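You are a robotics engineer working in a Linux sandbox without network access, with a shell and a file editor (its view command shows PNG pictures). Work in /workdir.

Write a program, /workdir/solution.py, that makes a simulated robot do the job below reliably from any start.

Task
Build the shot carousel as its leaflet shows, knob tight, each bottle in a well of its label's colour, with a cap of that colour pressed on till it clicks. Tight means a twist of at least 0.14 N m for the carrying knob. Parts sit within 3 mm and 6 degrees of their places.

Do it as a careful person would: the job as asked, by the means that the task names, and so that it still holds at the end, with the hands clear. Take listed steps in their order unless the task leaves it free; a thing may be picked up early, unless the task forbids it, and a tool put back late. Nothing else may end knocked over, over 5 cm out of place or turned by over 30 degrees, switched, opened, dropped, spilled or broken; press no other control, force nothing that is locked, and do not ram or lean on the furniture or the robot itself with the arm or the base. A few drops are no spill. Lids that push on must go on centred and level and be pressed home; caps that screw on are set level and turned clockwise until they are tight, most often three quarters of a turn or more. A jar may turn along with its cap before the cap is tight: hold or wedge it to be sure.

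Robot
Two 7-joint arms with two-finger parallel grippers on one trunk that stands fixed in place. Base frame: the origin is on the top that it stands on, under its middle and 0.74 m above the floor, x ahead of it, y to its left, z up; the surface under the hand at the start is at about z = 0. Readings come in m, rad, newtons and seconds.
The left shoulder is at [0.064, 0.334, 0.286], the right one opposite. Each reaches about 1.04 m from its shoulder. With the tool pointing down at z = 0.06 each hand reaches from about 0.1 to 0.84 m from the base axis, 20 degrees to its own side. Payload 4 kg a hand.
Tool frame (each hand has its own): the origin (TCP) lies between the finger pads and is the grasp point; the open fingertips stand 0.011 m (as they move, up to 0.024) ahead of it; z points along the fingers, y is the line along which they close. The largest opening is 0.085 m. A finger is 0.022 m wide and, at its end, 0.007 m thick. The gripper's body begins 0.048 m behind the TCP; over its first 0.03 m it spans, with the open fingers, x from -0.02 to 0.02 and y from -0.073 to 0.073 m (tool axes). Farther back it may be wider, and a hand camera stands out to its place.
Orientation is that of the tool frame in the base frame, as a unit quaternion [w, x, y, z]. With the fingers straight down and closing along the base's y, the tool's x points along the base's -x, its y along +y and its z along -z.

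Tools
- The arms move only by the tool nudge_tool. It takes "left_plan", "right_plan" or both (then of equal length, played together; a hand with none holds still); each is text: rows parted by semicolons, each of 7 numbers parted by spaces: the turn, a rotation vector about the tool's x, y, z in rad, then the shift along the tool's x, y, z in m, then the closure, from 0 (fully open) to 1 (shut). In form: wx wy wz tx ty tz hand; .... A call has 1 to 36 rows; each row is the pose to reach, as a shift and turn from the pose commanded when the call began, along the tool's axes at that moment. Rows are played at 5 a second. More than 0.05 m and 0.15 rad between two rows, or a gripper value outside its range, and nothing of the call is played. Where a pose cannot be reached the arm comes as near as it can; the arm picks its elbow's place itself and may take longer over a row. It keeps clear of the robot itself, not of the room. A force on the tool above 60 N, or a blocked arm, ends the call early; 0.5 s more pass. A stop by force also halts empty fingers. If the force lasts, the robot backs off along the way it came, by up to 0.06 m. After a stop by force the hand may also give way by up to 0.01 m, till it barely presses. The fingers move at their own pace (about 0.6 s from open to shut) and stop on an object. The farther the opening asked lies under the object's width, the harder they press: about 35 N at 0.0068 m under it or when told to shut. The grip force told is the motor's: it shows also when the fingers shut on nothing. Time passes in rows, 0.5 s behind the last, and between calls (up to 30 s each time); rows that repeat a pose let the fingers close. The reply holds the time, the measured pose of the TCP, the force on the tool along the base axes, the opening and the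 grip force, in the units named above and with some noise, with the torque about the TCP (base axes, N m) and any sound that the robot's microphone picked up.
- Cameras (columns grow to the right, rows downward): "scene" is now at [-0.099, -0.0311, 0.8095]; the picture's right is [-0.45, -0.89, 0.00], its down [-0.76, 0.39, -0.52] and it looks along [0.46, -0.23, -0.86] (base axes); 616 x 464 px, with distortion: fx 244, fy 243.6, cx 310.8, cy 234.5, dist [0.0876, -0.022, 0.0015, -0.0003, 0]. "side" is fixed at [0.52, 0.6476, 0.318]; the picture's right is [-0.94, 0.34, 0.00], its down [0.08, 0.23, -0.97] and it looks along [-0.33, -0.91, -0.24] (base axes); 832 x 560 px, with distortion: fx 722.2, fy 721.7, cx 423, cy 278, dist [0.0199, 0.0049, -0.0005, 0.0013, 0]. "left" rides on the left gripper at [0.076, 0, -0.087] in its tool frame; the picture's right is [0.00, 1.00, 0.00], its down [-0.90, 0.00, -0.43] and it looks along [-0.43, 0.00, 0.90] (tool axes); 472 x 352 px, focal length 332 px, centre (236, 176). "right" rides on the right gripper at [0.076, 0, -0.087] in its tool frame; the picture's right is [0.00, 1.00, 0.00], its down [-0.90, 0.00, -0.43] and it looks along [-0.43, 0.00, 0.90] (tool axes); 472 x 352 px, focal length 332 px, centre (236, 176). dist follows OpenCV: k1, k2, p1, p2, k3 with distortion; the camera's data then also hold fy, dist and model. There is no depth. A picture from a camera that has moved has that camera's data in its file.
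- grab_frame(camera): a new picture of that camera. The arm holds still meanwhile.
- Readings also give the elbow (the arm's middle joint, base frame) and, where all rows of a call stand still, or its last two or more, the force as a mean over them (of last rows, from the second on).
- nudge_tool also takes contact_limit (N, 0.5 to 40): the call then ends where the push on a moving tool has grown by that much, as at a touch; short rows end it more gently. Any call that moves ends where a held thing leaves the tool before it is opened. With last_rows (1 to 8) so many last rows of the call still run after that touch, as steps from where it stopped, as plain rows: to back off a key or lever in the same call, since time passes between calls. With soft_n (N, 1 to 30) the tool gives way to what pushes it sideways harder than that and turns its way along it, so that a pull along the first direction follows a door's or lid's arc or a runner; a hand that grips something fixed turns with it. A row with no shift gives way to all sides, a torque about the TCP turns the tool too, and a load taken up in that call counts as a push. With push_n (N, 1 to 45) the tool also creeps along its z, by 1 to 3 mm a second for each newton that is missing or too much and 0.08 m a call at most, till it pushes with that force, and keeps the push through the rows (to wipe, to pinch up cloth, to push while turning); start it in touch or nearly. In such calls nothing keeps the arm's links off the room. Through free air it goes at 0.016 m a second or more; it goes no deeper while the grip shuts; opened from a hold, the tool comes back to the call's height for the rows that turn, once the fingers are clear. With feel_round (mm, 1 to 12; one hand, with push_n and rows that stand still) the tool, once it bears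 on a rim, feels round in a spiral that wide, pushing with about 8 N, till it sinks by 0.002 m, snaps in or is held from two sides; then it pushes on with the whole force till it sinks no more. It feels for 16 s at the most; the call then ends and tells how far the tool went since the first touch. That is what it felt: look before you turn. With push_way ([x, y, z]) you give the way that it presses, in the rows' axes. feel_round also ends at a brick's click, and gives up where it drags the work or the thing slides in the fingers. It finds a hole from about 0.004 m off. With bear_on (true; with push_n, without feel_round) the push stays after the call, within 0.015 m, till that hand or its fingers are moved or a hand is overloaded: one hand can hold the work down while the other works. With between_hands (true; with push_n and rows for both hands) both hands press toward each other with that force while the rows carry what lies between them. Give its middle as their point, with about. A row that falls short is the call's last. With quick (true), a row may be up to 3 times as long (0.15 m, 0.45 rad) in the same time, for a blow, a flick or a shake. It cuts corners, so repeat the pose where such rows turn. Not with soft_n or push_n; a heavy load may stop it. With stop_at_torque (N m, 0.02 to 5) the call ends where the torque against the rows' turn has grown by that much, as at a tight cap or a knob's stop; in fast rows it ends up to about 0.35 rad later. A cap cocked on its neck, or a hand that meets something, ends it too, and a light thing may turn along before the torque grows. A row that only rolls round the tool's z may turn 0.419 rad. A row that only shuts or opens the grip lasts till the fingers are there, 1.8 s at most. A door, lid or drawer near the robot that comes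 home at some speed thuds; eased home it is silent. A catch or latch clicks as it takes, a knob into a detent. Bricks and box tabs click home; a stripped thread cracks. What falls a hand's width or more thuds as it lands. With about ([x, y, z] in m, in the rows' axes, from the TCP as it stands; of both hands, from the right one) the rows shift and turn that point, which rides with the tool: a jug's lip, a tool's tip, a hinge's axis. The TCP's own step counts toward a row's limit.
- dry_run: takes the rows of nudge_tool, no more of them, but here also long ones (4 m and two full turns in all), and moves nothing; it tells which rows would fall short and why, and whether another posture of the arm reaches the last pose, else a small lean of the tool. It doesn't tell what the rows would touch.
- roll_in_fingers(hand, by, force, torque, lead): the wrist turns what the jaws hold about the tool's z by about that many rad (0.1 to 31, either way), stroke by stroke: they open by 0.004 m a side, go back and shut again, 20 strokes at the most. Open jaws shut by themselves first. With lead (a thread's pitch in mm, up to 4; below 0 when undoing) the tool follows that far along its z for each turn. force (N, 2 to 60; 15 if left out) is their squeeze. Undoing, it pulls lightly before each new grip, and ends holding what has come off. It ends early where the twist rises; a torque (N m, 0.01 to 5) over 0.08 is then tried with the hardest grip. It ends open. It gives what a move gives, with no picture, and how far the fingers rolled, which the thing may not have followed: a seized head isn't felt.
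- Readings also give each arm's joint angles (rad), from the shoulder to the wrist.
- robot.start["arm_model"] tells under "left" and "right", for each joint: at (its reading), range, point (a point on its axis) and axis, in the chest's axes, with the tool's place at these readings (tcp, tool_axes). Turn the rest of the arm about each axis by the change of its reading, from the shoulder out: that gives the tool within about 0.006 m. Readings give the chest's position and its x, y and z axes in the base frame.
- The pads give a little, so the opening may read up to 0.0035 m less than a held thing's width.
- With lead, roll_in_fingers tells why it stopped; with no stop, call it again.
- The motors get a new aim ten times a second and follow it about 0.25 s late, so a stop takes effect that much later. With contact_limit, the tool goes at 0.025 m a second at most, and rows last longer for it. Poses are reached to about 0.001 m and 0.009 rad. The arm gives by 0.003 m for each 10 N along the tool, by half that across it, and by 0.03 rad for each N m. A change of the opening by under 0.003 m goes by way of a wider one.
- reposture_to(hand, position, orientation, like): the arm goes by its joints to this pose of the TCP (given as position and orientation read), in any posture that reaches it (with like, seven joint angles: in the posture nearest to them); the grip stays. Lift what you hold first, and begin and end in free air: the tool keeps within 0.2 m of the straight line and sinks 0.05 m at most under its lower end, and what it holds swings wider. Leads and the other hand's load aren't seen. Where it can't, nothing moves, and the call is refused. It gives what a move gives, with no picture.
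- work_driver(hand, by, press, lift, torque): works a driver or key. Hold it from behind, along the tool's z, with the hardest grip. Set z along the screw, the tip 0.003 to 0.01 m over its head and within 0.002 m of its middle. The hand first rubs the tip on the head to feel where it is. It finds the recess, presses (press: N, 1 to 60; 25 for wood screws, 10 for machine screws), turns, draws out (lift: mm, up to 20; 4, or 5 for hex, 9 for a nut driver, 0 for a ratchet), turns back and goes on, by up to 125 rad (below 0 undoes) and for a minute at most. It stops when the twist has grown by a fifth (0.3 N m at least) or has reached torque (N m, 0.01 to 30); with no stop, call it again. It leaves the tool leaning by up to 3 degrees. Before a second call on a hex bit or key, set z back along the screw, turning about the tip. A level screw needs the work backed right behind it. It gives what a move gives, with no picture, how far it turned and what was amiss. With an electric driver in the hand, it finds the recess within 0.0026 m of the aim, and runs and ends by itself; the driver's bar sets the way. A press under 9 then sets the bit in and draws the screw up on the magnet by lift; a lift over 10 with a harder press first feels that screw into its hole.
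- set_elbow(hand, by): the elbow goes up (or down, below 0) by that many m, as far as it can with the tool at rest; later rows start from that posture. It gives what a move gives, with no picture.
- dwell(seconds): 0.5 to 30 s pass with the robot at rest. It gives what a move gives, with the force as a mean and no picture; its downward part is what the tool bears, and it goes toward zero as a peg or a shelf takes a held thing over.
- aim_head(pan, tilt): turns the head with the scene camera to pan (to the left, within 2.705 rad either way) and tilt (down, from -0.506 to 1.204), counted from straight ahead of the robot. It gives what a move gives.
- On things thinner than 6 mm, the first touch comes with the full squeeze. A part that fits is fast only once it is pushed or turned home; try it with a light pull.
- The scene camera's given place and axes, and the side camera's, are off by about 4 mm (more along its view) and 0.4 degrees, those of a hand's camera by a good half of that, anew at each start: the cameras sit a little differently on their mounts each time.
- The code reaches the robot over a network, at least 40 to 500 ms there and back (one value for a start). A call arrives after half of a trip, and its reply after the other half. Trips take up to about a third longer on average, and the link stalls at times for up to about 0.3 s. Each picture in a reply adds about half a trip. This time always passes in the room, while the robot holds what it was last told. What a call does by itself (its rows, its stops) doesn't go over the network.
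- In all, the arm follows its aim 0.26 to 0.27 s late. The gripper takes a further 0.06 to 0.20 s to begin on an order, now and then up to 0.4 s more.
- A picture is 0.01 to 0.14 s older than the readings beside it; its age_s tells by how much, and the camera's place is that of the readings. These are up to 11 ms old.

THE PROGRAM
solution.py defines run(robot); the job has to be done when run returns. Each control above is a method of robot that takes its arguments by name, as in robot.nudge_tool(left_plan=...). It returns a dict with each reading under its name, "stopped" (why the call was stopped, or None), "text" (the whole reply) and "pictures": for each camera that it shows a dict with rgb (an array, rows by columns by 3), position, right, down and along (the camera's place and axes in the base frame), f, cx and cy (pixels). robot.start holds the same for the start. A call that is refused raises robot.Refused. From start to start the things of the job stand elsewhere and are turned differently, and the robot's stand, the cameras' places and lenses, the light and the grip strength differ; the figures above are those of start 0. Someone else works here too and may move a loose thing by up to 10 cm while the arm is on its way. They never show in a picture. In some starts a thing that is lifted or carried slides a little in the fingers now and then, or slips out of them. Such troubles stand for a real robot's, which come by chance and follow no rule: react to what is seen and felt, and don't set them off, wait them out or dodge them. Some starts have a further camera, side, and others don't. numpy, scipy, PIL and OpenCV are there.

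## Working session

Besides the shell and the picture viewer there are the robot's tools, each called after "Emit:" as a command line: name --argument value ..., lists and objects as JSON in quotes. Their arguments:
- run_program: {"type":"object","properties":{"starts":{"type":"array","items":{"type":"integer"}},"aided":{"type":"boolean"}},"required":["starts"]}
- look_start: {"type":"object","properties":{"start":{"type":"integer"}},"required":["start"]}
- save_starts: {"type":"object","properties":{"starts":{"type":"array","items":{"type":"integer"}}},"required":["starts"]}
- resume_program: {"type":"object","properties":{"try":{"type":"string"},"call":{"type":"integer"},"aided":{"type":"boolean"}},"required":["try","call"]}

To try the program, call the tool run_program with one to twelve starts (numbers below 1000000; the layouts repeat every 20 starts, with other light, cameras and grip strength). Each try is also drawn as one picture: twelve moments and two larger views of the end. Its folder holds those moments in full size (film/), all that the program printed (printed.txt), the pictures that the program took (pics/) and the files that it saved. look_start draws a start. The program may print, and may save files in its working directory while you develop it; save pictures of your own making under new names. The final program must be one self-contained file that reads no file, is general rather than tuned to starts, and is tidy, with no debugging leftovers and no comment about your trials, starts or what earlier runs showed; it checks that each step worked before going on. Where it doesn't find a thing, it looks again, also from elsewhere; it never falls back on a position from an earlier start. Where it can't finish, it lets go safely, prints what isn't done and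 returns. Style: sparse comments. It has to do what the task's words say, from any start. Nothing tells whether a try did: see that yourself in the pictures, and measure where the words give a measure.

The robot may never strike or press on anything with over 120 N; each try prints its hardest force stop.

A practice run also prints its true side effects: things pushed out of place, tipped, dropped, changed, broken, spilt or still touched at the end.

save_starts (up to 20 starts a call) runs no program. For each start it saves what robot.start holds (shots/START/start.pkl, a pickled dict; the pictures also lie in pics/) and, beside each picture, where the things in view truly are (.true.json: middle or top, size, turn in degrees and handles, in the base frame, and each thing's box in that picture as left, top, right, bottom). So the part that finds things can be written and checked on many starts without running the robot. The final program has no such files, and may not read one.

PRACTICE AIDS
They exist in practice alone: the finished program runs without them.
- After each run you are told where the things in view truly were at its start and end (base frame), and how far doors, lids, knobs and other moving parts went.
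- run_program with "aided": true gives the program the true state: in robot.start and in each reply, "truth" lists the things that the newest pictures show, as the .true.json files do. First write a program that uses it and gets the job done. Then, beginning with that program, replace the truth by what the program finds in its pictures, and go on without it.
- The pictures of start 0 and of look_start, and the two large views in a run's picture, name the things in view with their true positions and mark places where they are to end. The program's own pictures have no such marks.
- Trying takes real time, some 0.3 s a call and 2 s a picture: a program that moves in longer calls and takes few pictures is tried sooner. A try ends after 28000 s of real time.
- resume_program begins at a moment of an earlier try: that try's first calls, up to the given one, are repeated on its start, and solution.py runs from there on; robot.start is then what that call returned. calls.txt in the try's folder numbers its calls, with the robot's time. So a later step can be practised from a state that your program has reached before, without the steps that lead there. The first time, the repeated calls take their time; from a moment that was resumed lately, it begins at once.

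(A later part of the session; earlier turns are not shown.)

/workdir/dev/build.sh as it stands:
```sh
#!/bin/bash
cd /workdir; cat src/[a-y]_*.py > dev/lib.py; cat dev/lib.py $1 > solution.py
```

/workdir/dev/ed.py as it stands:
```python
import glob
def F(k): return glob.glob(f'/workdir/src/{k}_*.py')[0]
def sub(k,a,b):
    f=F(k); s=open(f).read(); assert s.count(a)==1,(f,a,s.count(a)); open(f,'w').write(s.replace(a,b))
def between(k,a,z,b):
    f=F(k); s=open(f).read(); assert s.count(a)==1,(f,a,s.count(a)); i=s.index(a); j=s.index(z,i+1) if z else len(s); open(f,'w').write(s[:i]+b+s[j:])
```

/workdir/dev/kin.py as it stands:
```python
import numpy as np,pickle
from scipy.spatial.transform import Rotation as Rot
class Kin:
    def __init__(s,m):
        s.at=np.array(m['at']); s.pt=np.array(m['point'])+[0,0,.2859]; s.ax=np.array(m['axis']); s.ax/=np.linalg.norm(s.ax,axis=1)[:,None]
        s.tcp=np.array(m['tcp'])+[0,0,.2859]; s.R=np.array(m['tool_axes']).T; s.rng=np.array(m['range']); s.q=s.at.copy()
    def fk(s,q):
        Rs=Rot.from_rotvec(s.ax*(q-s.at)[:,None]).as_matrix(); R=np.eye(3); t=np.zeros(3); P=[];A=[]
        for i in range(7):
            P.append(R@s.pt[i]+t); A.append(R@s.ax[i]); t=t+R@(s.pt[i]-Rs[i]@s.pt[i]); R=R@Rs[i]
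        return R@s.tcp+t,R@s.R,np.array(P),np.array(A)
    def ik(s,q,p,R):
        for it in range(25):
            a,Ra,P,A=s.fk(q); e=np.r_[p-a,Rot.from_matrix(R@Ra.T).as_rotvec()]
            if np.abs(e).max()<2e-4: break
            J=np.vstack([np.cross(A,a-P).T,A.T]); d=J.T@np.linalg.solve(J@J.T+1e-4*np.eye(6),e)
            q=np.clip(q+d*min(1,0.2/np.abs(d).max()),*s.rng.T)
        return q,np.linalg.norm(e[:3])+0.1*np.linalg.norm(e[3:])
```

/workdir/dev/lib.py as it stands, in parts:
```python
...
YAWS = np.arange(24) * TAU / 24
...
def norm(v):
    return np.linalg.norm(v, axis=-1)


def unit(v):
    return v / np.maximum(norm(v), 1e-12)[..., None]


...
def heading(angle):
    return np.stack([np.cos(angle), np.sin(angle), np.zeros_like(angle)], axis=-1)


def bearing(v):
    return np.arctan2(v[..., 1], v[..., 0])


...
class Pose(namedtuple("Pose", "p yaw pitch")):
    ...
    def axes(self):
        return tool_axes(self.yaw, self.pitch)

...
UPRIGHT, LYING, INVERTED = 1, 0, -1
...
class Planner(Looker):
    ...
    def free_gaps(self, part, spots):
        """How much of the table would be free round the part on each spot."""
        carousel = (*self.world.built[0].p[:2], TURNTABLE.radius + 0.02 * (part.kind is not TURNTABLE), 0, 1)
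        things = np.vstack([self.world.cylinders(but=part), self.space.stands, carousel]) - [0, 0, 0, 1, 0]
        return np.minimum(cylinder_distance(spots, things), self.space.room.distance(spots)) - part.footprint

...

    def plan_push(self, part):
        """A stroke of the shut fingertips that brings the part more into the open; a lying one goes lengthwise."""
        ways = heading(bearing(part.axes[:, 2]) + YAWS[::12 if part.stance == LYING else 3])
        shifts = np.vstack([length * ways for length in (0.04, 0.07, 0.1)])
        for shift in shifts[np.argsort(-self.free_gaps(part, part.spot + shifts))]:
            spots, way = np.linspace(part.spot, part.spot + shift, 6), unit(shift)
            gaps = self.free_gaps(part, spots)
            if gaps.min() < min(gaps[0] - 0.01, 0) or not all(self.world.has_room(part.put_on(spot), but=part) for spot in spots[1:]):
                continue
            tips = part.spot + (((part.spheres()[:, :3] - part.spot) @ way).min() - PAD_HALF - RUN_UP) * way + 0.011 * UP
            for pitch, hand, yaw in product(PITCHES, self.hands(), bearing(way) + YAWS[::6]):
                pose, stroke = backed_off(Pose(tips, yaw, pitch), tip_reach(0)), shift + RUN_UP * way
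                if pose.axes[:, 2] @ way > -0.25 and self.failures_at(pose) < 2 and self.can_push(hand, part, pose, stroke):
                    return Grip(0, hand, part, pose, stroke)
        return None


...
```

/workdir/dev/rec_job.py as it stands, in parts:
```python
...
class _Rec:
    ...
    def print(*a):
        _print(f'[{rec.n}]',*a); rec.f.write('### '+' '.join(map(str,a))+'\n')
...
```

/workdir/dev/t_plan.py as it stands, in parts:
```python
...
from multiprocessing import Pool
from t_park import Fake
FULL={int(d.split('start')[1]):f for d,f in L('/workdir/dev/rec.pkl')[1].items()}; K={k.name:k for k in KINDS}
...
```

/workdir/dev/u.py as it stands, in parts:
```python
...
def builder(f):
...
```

```bash
cd /workdir && PYTHONPATH=dev python3 - <<'E'
from ed import *
between('i','    def plan_push(','            spots, way','''    def plan_push(self, part):
        """A stroke of the shut fingertips that brings the part more into the open, a lying one lengthwise if possible."""
        shifts = np.vstack([length * heading(bearing(part.axes[:, 2]) + YAWS[::3]) for length in (0.04, 0.07, 0.1)])
        skews = np.array(sorted(YAWS, key=lambda skew: abs(np.sin(2 * skew))))
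        for shift in shifts[np.argsort(0.1 * norm(np.cross(unit(shifts), part.axes[:, 2])) - self.free_gaps(part, part.spot + shifts))]:
''')
sub('i',"bearing(way) + YAWS[::6]","bearing(way) + skews")
E
dev/py dev/t_drop.py "[12,20,116,146,150]" v; cat > /tmp/d2.py <<'E'
from t_drop import *
f=sorted(glob.glob('/workdir/runs/018_start35/g*.pkl'))
f=[x for x in f if int(x[-8:-4])>347][0]; b=builder(f)
q=[p for p in b.world.loose if p.stance==LYING][0]
g=b.plan_push(q); print(f,g and (g.hand,g.pose,g.lift))
E
dev/py /tmp/d2.py; cat dev/resume_job.py; dev/lg 018_start35 325 352 170; sed -n 325,352p runs/018_start35/calls.txt | cut -c1-80
```

```text
ok   PUSH0.11,0.0 gr:r0.8>s1 | 12 green cap s0 [ 0.24 -0.04] car 0.13 room 0.24 stand 0.18 5s
ok   PUSH0.05,-0.2 or:r0.2>s0 or:r0.8>s1 | 20 orange cap s0 [ 0.22 -0.55] car 0.38 room 0.12 stand 0.22 18s
ok   PUSH0.11,0.0 gi:r>s0 gi:r-0.8>s1 | 116 ginger bottle s0 [ 0.27 -0.03] car 0.14 room 0.16 stand 0.20 6s
ok   PUSH0.08,-0.4 or:l0.2>s0 or:l-0.8>s1 | 146 orange cap s0 [ 0.21 -0.04] car 0.13 room 0.27 stand 0.16 11s
ok   PUSH0.11,0.0 tu:r0.6>s1 | 150 turmeric bottle s0 [ 0.32 -0.09] car 0.13 room 0.18 stand 0.26 4s
5 of 5 []
/workdir/runs/018_start35/g0351.pkl ('left', Pose(p=array([ 0.1954, -0.3707,  0.0345]), yaw=np.float64(4.480145654149784), pitch=0.2), array([-0.0322,  0.1073,  0.    ]))


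# resume with the state that the earlier try had at its last picture before the call
_Builder=Builder
class Builder(_Builder):
    def measure_room(b):
        import glob,os,pickle,json
        n=os.getcwd().split('_start')[1]; t=b.robot.start['t']; run=json.load(open('/tmp/resume.json'))[n]
        R=[pickle.load(open(f,'rb')) for f in sorted(glob.glob(f'/workdir/runs/{run}_start{n}/g*.pkl'))]
        r=[r for r in R if r['t']<=t+1.0][-1]; s=r['state']; KN={k.name:k for k in KINDS}; P=lambda t:t and Part(KN[t[0]],t[1],t[2])
        b.space.room=Room(**s['room']); w=b.world; w.mounts=s['mounts']; w.loose={P(t):n for t,n in s['loose']}; w.built=[P(t) for t in s['built']]
        b.held=P(s['held']); b.origin=P(s.get('origin')); b.hand=list(r['pictures'])[0]
        b.knob_turned,b.knob_tight=s.get('knob') or ((38,True) if len(w.built)>5 else (2.0*len(w.mounted(KNOB)),False))
        b.arms.closure=s.get('closure') or {h:float(np.clip(1-b.arms.width(h)/OPEN,0,1)) for h in HANDS}
        print('resumed at',s['where'])
325 step/insert/settle/move t626 r [357.6, -400.0, 152.0] F[0.1, -0.7, -0.6] Tz0.01 w22.8  
326 step/insert/lower/move t628 r [357.3, -399.4, 128.9] F[0.2, -0.2, 0.6] Tz0.0 w22.8  STOP9: touch
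327 advance/step/let_go/grip t629 r [357.3, -399.4, 128.8] F[0.2, -0.1, -0.2] Tz0.01 w32.8  
328 step/let_go/withdraw/move t631 r [357.8, -399.5, 219.0] F[0.4, 0.1, -0.3] Tz-0.04 w32.8  
330 advance/step/confirm/picture PIC held=None
332 step/pick/approach/travel t636 r [225.4, -398.4, 176.6] F[-0.9, 0.3, 0.3] Tz-0.03 w38.9  
334 step/pick/approach/picture PIC held=None
335 step/pick/reach_round/move t643 r [199.8, -374.8, 94.1] F[0.0, -0.8, 0.4] Tz0.01 w38.9  
336 pick/close_on/settle/move t644 r [200.5, -373.9, 93.5] F[-0.4, -0.2, -0.1] Tz-0.01 w38.9  
337 step/pick/close_on/grip t646 r [200.5, -373.9, 93.6] F[-1.1, -0.7, 0.3] Tz0.01 w22.6  
338 advance/step/pick/move t648 r [200.7, -374.2, 203.8] F[0.7, -1.5, -0.7] Tz-0.03 w14.6  STOP7: the held thing left the tool
### Trying again: the ginger bottle has slipped out of the fingers.
340 advance/find_carousel/view_of/travel t651 r [340.9, -340.1, 326.5] F[0.4, 0.8, 1.0] Tz-0.02 w14.6  
341 advance/find_carousel/view_of/grip t653 r [340.5, -340.4, 326.3] F[0.0, -0.3, 0.5] Tz-0.04 w84.9  
343 advance/find_carousel/view_of/picture PIC held=None
345 step/clear_doubts/view_of/travel t660 r [209.4, -250.8, 263.4] F[0.8, 1.1, 0.5] Tz0.03 w84.9  
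347 step/clear_doubts/view_of/picture PIC held=None
### Trying again: no hand can get at the ginger bottle.
349 advance/find_carousel/view_of/travel t665 r [338.8, -340.4, 325.3] F[0.2, 0.1, 0.1] Tz-0.04 w84.9  
351 advance/find_carousel/view_of/picture PIC held=None
### Trying again: no hand can get at the ginger bottle.
325 625.6 s nudge_tool
326 628.2 s nudge_tool
327 629.3 s nudge_tool
328 631.3 s nudge_tool
329 632.5 s dwell
330 632.6 s grab_frame
331 633.8 s dry_run
332 635.8 s nudge_tool
333 637.1 s dwell
334 637.3 s grab_frame
335 643.0 s nudge_tool
336 643.9 s nudge_tool
337 645.6 s nudge_tool
338 648.5 s nudge_tool
339 648.7 s dry_run
340 651.3 s nudge_tool
341 653.0 s nudge_tool
342 654.2 s dwell
343 654.4 s grab_frame
344 656.2 s dry_run
345 659.5 s nudge_tool
346 660.7 s dwell
347 661.0 s grab_frame
348 662.4 s dry_run
349 665.0 s nudge_tool
350 666.1 s dwell
351 666.5 s grab_frame
352 667.7 s dry_run
```

```bash
cd /workdir; time dev/py dev/t_plan.py 2>&1 | cut -c1-260
```

```text
multiprocessing.pool.RemoteTraceback: 
"""
Traceback (most recent call last):
  File "/workdir/dev/t_plan.py", line 41, in one
    b.pick(g); place,yaw=b.hover(); b.arms.move(b.hand,rest_pose(b.held,place.p,yaw).raised_to(OVER_SPINDLE))
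                         ~~~~~~~^^
  File "/workdir/dev/lib.py", line 1680, in hover
    bottle.p = (recognise(view, bottle, [*world.parts(but=bottle), self.held_part()], 0.003) or bottle).p
                ~~~~~~~~~^^^^^^^^^^^^^^^^^^^^^^^^^^^^^^^^^^^^^^^^^^^^^^^^^^^^^^^^^^^^^^^^^^^
  File "/workdir/dev/lib.py", line 548, in recognise
    return best_match(view, map(part.spun, spins), others, reach)
  File "/workdir/dev/lib.py", line 535, in best_match
    fits = [fit(view, seed, level_slides(reach) + [spin(UP, seed.middle, 0.15)] * seed.has_heading, others) for seed in seeds]
            ~~~^^^^^^^^^^^^^^^^^^^^^^^^^^^^^^^^^^^^^^^^^^^^^^^^^^^^^^^^^^^^^^^^^^^^^^^^^^^^^^^^^^^^^^^^^^^^
  File "/workdir/dev/lib.py", line 455, in fit
    contour = Contour(view, part.outline(view.eye), [part, *others], freedoms)
                                         ^^^^^^^^
AttributeError: 'NoneType' object has no attribute 'eye'
"""

The above exception was the direct cause of the following exception:

Traceback (most recent call last):
  File "/workdir/dev/t_plan.py", line 50, in <module>
    for o in Pool(2).imap(one,map(int,sys.argv[1:]) if sys.argv[1:] else range(20)): print(o)
             ~~~~~~~~~~~~^^^^^^^^^^^^^^^^^^^^^^^^^^^^^^^^^^^^^^^^^^^^^^^^^^^^^^^^^^
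AttributeError: 'NoneType' object has no attribute 'eye'
real	0m11.241s
user	0m21.767s
sys	0m0.110s
```

```bash
cd /workdir && sed -i 's/^from t_park import Fake$/from t_park import Fake\nimport lib; lib.recognise=lambda *a:None/' dev/t_plan.py && time dev/py dev/t_plan.py 2>&1 | cut -c1-260
```

```text
0: be:l tu:l sl:l kn:l(1.6,2.1) gi:r gi:r gi:r-0.2 gi:r0.6>s1 gi:l tu:r tu:r-0.2 tu:r0.6>s1 tu:l gr:l gr:r gr:l-0.2 gr:r0.6>s1 gr:l-0.2 or:r or:r-0.2 or:r>s1 or:l-0.2 24s sim 573 rp10 x0 ref3
1: be:r tu:r>s1 tu:r-0.2 sl:r kn:l(1.8,1.9) gi:l gi:l gi:r gi:r tu:r tu:r tu:r gr:r gr:r gr:l gr:l or:l or:l or:r-0.2 8s sim 416 rp4 x0 ref0
2: be:l tu:l sl:l gi:l gi:r gi:r gi:r tu:r tu:r tu:l0.2 gr:l gr:r gr:r or:r or:r 8s sim 329 rp3 x0 ref3
3: be:r kn:r>s1 sl:r>s1 tu:l sl:r kn:r(2.0,1.7) gi:r gi:r gi:l gi:l-0.2 tu:l tu:r tu:r gr:r gr:l gr:l gr:l-0.4>s1 gr:l or:l or:r or:l0.2 11s sim 466 rp3 x0 ref0
4: be:l tu:l sl:l gi:l gi:l gi:r gi:r tu:r tu:r tu:r-0.2 gr:r gr:r gr:l or:l or:r 7s sim 333 rp4 x0 ref0
5: be:r tu:r-0.2 sl:r kn:r(1.7,2.0) gi:r gi:r gi:r gi:r tu:r tu:r tu:r gr:r gr:r gr:r-0.2 gr:r0.2 or:r or:l or:l-0.2 7s sim 370 rp3 x0 ref0
6: be:r gr:r>s1 tu:r sl:r gi:r gi:r gi:l gi:l-0.4 tu:l tu:r tu:r gr:r gr:r gr:r-0.4 or:l or:l0.6>s1 or:l 11s sim 365 rp2 x0 ref0
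7: be:r tu:r sl:r gi:r gi:r gi:r-0.2 gi:r0.4 tu:r tu:r tu:r gr:l gr:l-0.2 gr:r-0.2 or:l or:l0.2 9s sim 329 rp2 x0 ref0
8: be:l or:r>s1 tu:r sl:r kn:r(1.4,2.3) gi:r gi:r gi:r gi:r-0.2 tu:r tu:r tu:r-0.2 gr:r gr:l gr:l gr:r-0.2 or:r or:r or:r 7s sim 406 rp3 x0 ref0
9: be:l or:l>s1 tu:l sl:l gi:l gi:l gi:r gi:r tu:r tu:r tu:l gr:l gr:l-0.2 gr:l0.2 or:l or:l 8s sim 337 rp3 x0 ref0
10: be:r gr:r>s1 tu:r sl:r gi:r gi:r gi:r gi:r tu:r tu:r tu:l gr:l gr:l gr:r or:r or:r 8s sim 332 rp3 x0 ref2
11: be:r tu:l sl:r gi:r gi:r gi:r gi:r-0.2 tu:r tu:r tu:l-0.2 gr:l gr:l gr:r or:l or:r0.6>s1 or:l 11s sim 339 rp0 x0 ref0
12: be:r tu:r>s1 kn:r>s1 tu:r sl:l kn:r(1.7,2.0) gi:r gi:r gi:l gi:l0.2 tu:l tu:r tu:r-0.2 gr:r gr:r gr:r gr:r-0.2 or:r or:l or:r-0.2 9s sim 439 rp2 x0 ref1
13: be:r sl:r>s1 tu:r sl:r gi:r gi:r gi:r gi:r tu:r tu:r tu:r gr:l gr:l-0.2 gr:r-0.2 or:r or:l-0.2 9s sim 325 rp0 x0 ref0
14: be:l tu:l>s1 tu:r-0.2 sl:r kn:r(1.8,1.9) gi:r gi:r gi:l0.2 gi:r0.6>s1 gi:r tu:r tu:r tu:r gr:r gr:r gr:r gr:l0.2 or:l or:l-0.2 or:l-0.4 10s sim 468 rp9 x0 ref1
15: be:r kn:r>s1 tu:r sl:r kn:r(1.6,2.1) gi:r gi:r gi:r gi:r0.4 tu:r tu:r tu:r0.4 gr:r gr:r gr:r-0.2 gr:r0.2 or:r or:r or:r0.2 8s sim 396 rp1 x0 ref0
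16: be:r gi:r>s1 tu:r-0.2 sl:r kn:l-0.2>s1 kn:l(1.3,2.4) gi:l gi:r gi:r gi:l0.4 tu:l tu:r tu:r gr:r gr:l gr:r-0.4 gr:l0.4 or:l or:l or:l 10s sim 462 rp6 x0 ref4
17: be:r tu:r sl:l gi:l gi:r gi:r gi:r tu:r tu:l tu:r-0.2 gr:r gr:l gr:r0.8>s1 gr:l or:r or:r0.6>s1 or:l 15s sim 398 rp3 x0 ref2
18: be:r tu:r sl:r kn:r(1.8,1.9) gi:r gi:r gi:l gi:r0.4 tu:r tu:l tu:r0.4 gr:l gr:l-0.2 gr:l-0.2 gr:r-0.2 or:r or:r or:r 8s sim 382 rp0 x0 ref0
19: be:l gi:r>s1 or:r>s1 tu:r-0.2 sl:r gi:r gi:r gi:r gi:r-0.2 tu:r tu:r tu:r0.6>s1 tu:r gr:r gr:r gr:l or:l or:l 10s sim 362 rp1 x0 ref0
real	1m45.942s
user	3m21.202s
sys	0m0.265s
```

```bash
cd /workdir && time dev/py dev/t_park.py 2>&1 | tr '\n' ';' | cut -c1-2500; cat dev/t_survey.py dev/t_fallen.py
```

```text
0 0s l31 LP0 r27 RP0;1 0s l31 LP0 RP14 r1;2 0s l31 LP0 r27 RP0;3 0s l31 LP0 r27 RP0;4 0s l31 r25 RP0;5 0s l31 RP3 r1;6 0s l31 LP0 RP7 r1;7 0s l31 LP0 r27;8 0s l31 RP3 r1;9 0s l31 r25 RP0;10 0s l31 RP2 r1;11 0s l31 RP3 r1;12 0s l31 r27 RP0;13 0s l31 LP0 r27 RP0;14 1s l31 x x r36 r7 RP0;15 0s l31 LP0 r27 RP0;16 0s l31 r25 RP0;17 0s l31 LP0 r27 RP0;18 0s l31 LP0 r27;19 0s l31 r25;900 0s l31 LP0 r27 RP0;901 0s l31 LP0 r27 RP0;902 0s l31 LP0 RP14 r1;903 0s l31 LP0 r27 RP0;904 0s LP6 l1 r25;905 0s l31 r25 RP0;906 0s l31 LP0 RP13 r1;907 0s l31 LP0 r27;908 0s l31 r25 RP0;909 0s l31 r25;910 0s l31 LP0 RP3 r1;911 0s l31 r25 RP0;912 0s l31 LP0 RP3 r1;913 0s l31 LP0 r27 RP0;914 0s l31 RP2 r1;915 0s l31 LP0 r27 RP0;916 0s l31 LP0 r27 RP0;917 0s l31 LP0 RP4 r1;918 0s l31 LP0 r27;919 0s l31 r25 RP0;
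from u import *
from multiprocessing import Pool
FULL=L('/workdir/dev/rec.pkl')[1]
def one(d):
    cv2.setNumThreads(1); t=time.time()
    sc=[View(r['pictures']['scene']) for r in map(L,sorted(glob.glob(d+'/g00[12].pkl')))]
    sp=Space(L(f"/workdir/shots/{int(d.split('start')[1])}/start.pkl")); sp.room=find_room(sc)
    w=World(sp); vs=[hv(r) for r in handpk(d)]; out=''
    for i,v in enumerate(vs):
        w.update(v)
        for p,n in w.loose.items():
            true=p.stance==UPRIGHT and any(k==p.kind.name and norm(q-p.p)<0.008 for k,q in FULL[d])
            if true and n<=0 or not true and n>0 and not hasattr(p,'told'): out+=f'\n   view {i} {"missed" if true else "false"} {p.kind.name} {p.stance} {p.p[:2].round(3)} {n} '+(why(v,p,w.parts(p))[0] if true else ''); p.told=1
        if i==8: out+='\n   after survey missing '+str([(k,q[:2].round(3)) for k,q in FULL[d] if not any(k==p.kind.name and norm(q-p.p)<0.008 for p in w.loose)])
    t1=time.time(); m,sh=find_mounts(vs,list(w.loose))
    return f"{d[-11:]} {(t1-t)/len(vs):.2f}s/view, ba {time.time()-t1:.1f}s {(m['right']*1000).round(1)}"+out
if __name__=='__main__':
    for o in Pool(2).imap(one,sorted(FULL)): print(o)
from u import *
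from multiprocessing import Pool
def one(d):
    cv2.setNumThreads(1); t=time.time()
    n0=int(open(d+'/printed.txt').read().split('] toppled')[0].split('[')[-1])
    fs=[f for f in sorted(glob.glob(d+'/g*.pkl')) if int(f[-8:-4])>n0]; b=builder(fs[0]); w=b.world; out=d
    T=[Part(KN[k],p,a) for k,p,a in L(d+'/truth.pk')]; F=[p for p in T if p.stance!=UPRIGHT]
    w.loose={p:n for p,n in w.loose.items() if p.stance==UPRIGHT}
    same=lambda p,q:p.kind is q.kind and norm(p.middle-q.middle)<.007 and abs(p.stance)==abs(q.stance)
    H={q:'' for q in F}; false=''
    for i,f in enumerate(fs):
        v=builder(f).view; w.update(v)
        for q in F:
            m=[(n,p) for p,n in w.loose.items() if same(p,q)]; s=in_sight(v,q,[p for p in T if p is not q])>.8
            if m: n,p=max(m,key=lambda x:x[0]); c=('+' if p.axes[:,2]@q.axes[:,2]>.9 else 'R') if n>0 else str(-n)
            else: c='x'
            H[q]+=c if s else '.'
        for p,n in w.loose.items():
            if not any(same(p,q) for q in T) and getattr(p,'told',-9)<min(n,2): p.told=n; false+=f' [{i} {p.kind.name} s{p.stance} {p.middle[:2].round(2)} v{n}]'
    for q in F: out+=f'\n  {q.kind.name:16}{q.stance:2} {H[q]}'
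    return out+f'\n  {(time.time()-t)/len(fs):.1f}s false:'+false
if __name__=='__main__':
    for o in Pool(2).imap(one,sorted(glob.glob('runs/017_*'))): print(o)
real	0m3.877s
user	0m6.714s
sys	0m0.319s
```

```bash
cd /workdir && time dev/py dev/t_survey.py 2>&1 | cut -c1-200; time dev/py dev/t_fallen.py | cut -c1-400
```

```text
/012_start0 0.80s/view, ba 0.9s [-0.5  1.4  2.2  0.   1.3  0.7]
   after survey missing []
/012_start1 0.85s/view, ba 0.8s [-0.3 -1.1 -2.9 -1.4  0.3 -3.8]
   view 3 false knob 1 [0.172 0.011] 1 
   after survey missing []
012_start15 0.92s/view, ba 1.3s [-1.   1.7  2.   0.1 -0.9  0.1]
   after survey missing []
013_start12 1.38s/view, ba 2.6s [ 0.4 -0.1 -0.1  5.  -0.  -0.3]
   after survey missing []
013_start14 1.27s/view, ba 2.5s [-1.   0.5  1.6  0.1  3.4  0.3]
   view 0 false knob 1 [0.301 0.349] 1 
   after survey missing []
013_start16 1.29s/view, ba 2.5s [ 1.9 -0.2 -0.6 -0.6  0.5  2.3]
   after survey missing []
013_start18 1.18s/view, ba 2.3s [-1.7 -1.4 -2.4 -0.2  0.3 -1.6]
   view 4 false ginger bottle 1 [ 0.391 -0.293] 1 
   after survey missing []
/013_start3 1.18s/view, ba 2.3s [-0.4  1.6  2.2  4.1 -2.6  2.1]
   view 3 false orange cap 1 [ 0.299 -0.33 ] 1 
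   after survey missing []
   view 9 false turmeric bottle 1 [ 0.267 -0.091] 1 
/013_start5 1.20s/view, ba 2.5s [-1.1  1.  -2.8  0.6  0.3 -0.4]
   after survey missing []
/013_start8 1.19s/view, ba 2.6s [-1.4  0.7  3.9  2.3  1.  -0.5]
   after survey missing []
runs/017_start920
  green cap       -1 ++.......++....++++....
  orange cap       0 ......0+...++++........
  green cap        0 ......0R...++++........
  sleeve           0 0++.++...++....+++.....
  knob             0 0+.......++....+0++....
  ginger bottle    0 ......0......+.....++.+
  turmeric bottle  0 .....0+............+.++
  3.4s false: [4 orange cap s1 [ 0.44 -0.28] v1] [5 orange cap s1 [ 0.44 -0.28] v2] [5 orange cap s0 [ 0.67 -0.38] v0]
runs/017_start927
  green cap       -1 ......+..++........++....
  orange cap      -1 x+..+......++........+...
  green cap        0 ...0R+.++....++++++..+.+.
  orange cap       0 ...x0..1x....xx01+...+...
  sleeve           0 ....0.RRR....RRRRRR..R.RR
  knob             0 ......0..10........++..+.
  ginger bottle    0 ....xxx......x...x...xxx.
  turmeric bottle  0 .....0++...........++..++
  4.5s false: [0 knob s1 [0.45 0.07] v1] [3 sleeve s0 [ 0.29 -0.15] v0] [5 sleeve s0 [ 0.53 -0.38] v0] [7 orange cap s0 [ 0.17 -0.26] v0]
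runs/017_start935
  green cap        0 ......0RRRR....R++.+.++..
  orange cap       0 ........x..xxxx......x...
  green cap        0 ......+++..++++......++..
  orange cap       0 ......0..R.....R+..++....
  sleeve           0 ...0++++++.......++....++
  knob             0 ......x..0.....++..++....
  ginger bottle    0 .......+.++..++..+...++..
  turmeric bottle  0 ....0+.+..+......++....++
  4.1s false: [2 sleeve s0 [ 0.18 -0.12] v0] [6 knob s1 [ 0.59 -0.77] v1] [7 orange cap s0 [ 0.11 -0.74] v0] [8 orange cap s0 [ 0.11 -0.74] v1] [11 orange cap s0 [ 0.11 -0.74] v2]
runs/017_start938
  green cap        0 .0+.+....++..............
  orange cap       0 .....x0....++..++++....+.
  green cap        0 ....x.0R...R++++++...+...
  orange cap       0 .....0++...+++.++......++
  sleeve           0 .....0+....+++..+++....+.
  knob             0 0+.................++....
  ginger bottle    0 ......0++....+.+.....++..
  turmeric bottle  0 ....x0++...+++.+.++....++
  3.3s false: [3 sleeve s0 [ 0.1  -0.13] v0]
real	1m53.306s
user	3m10.798s
sys	0m3.803s

real	3m15.778s
user	5m13.406s
sys	0m23.850s
```

```bash
cd /workdir && dev/build.sh dev/rec_job.py && rm -rf /tmp/src024 && cp -r src /tmp/src024 && df -h /workdir | tail -1
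```

```text
/dev/vda        252G  3.3G   78G   5% /
```

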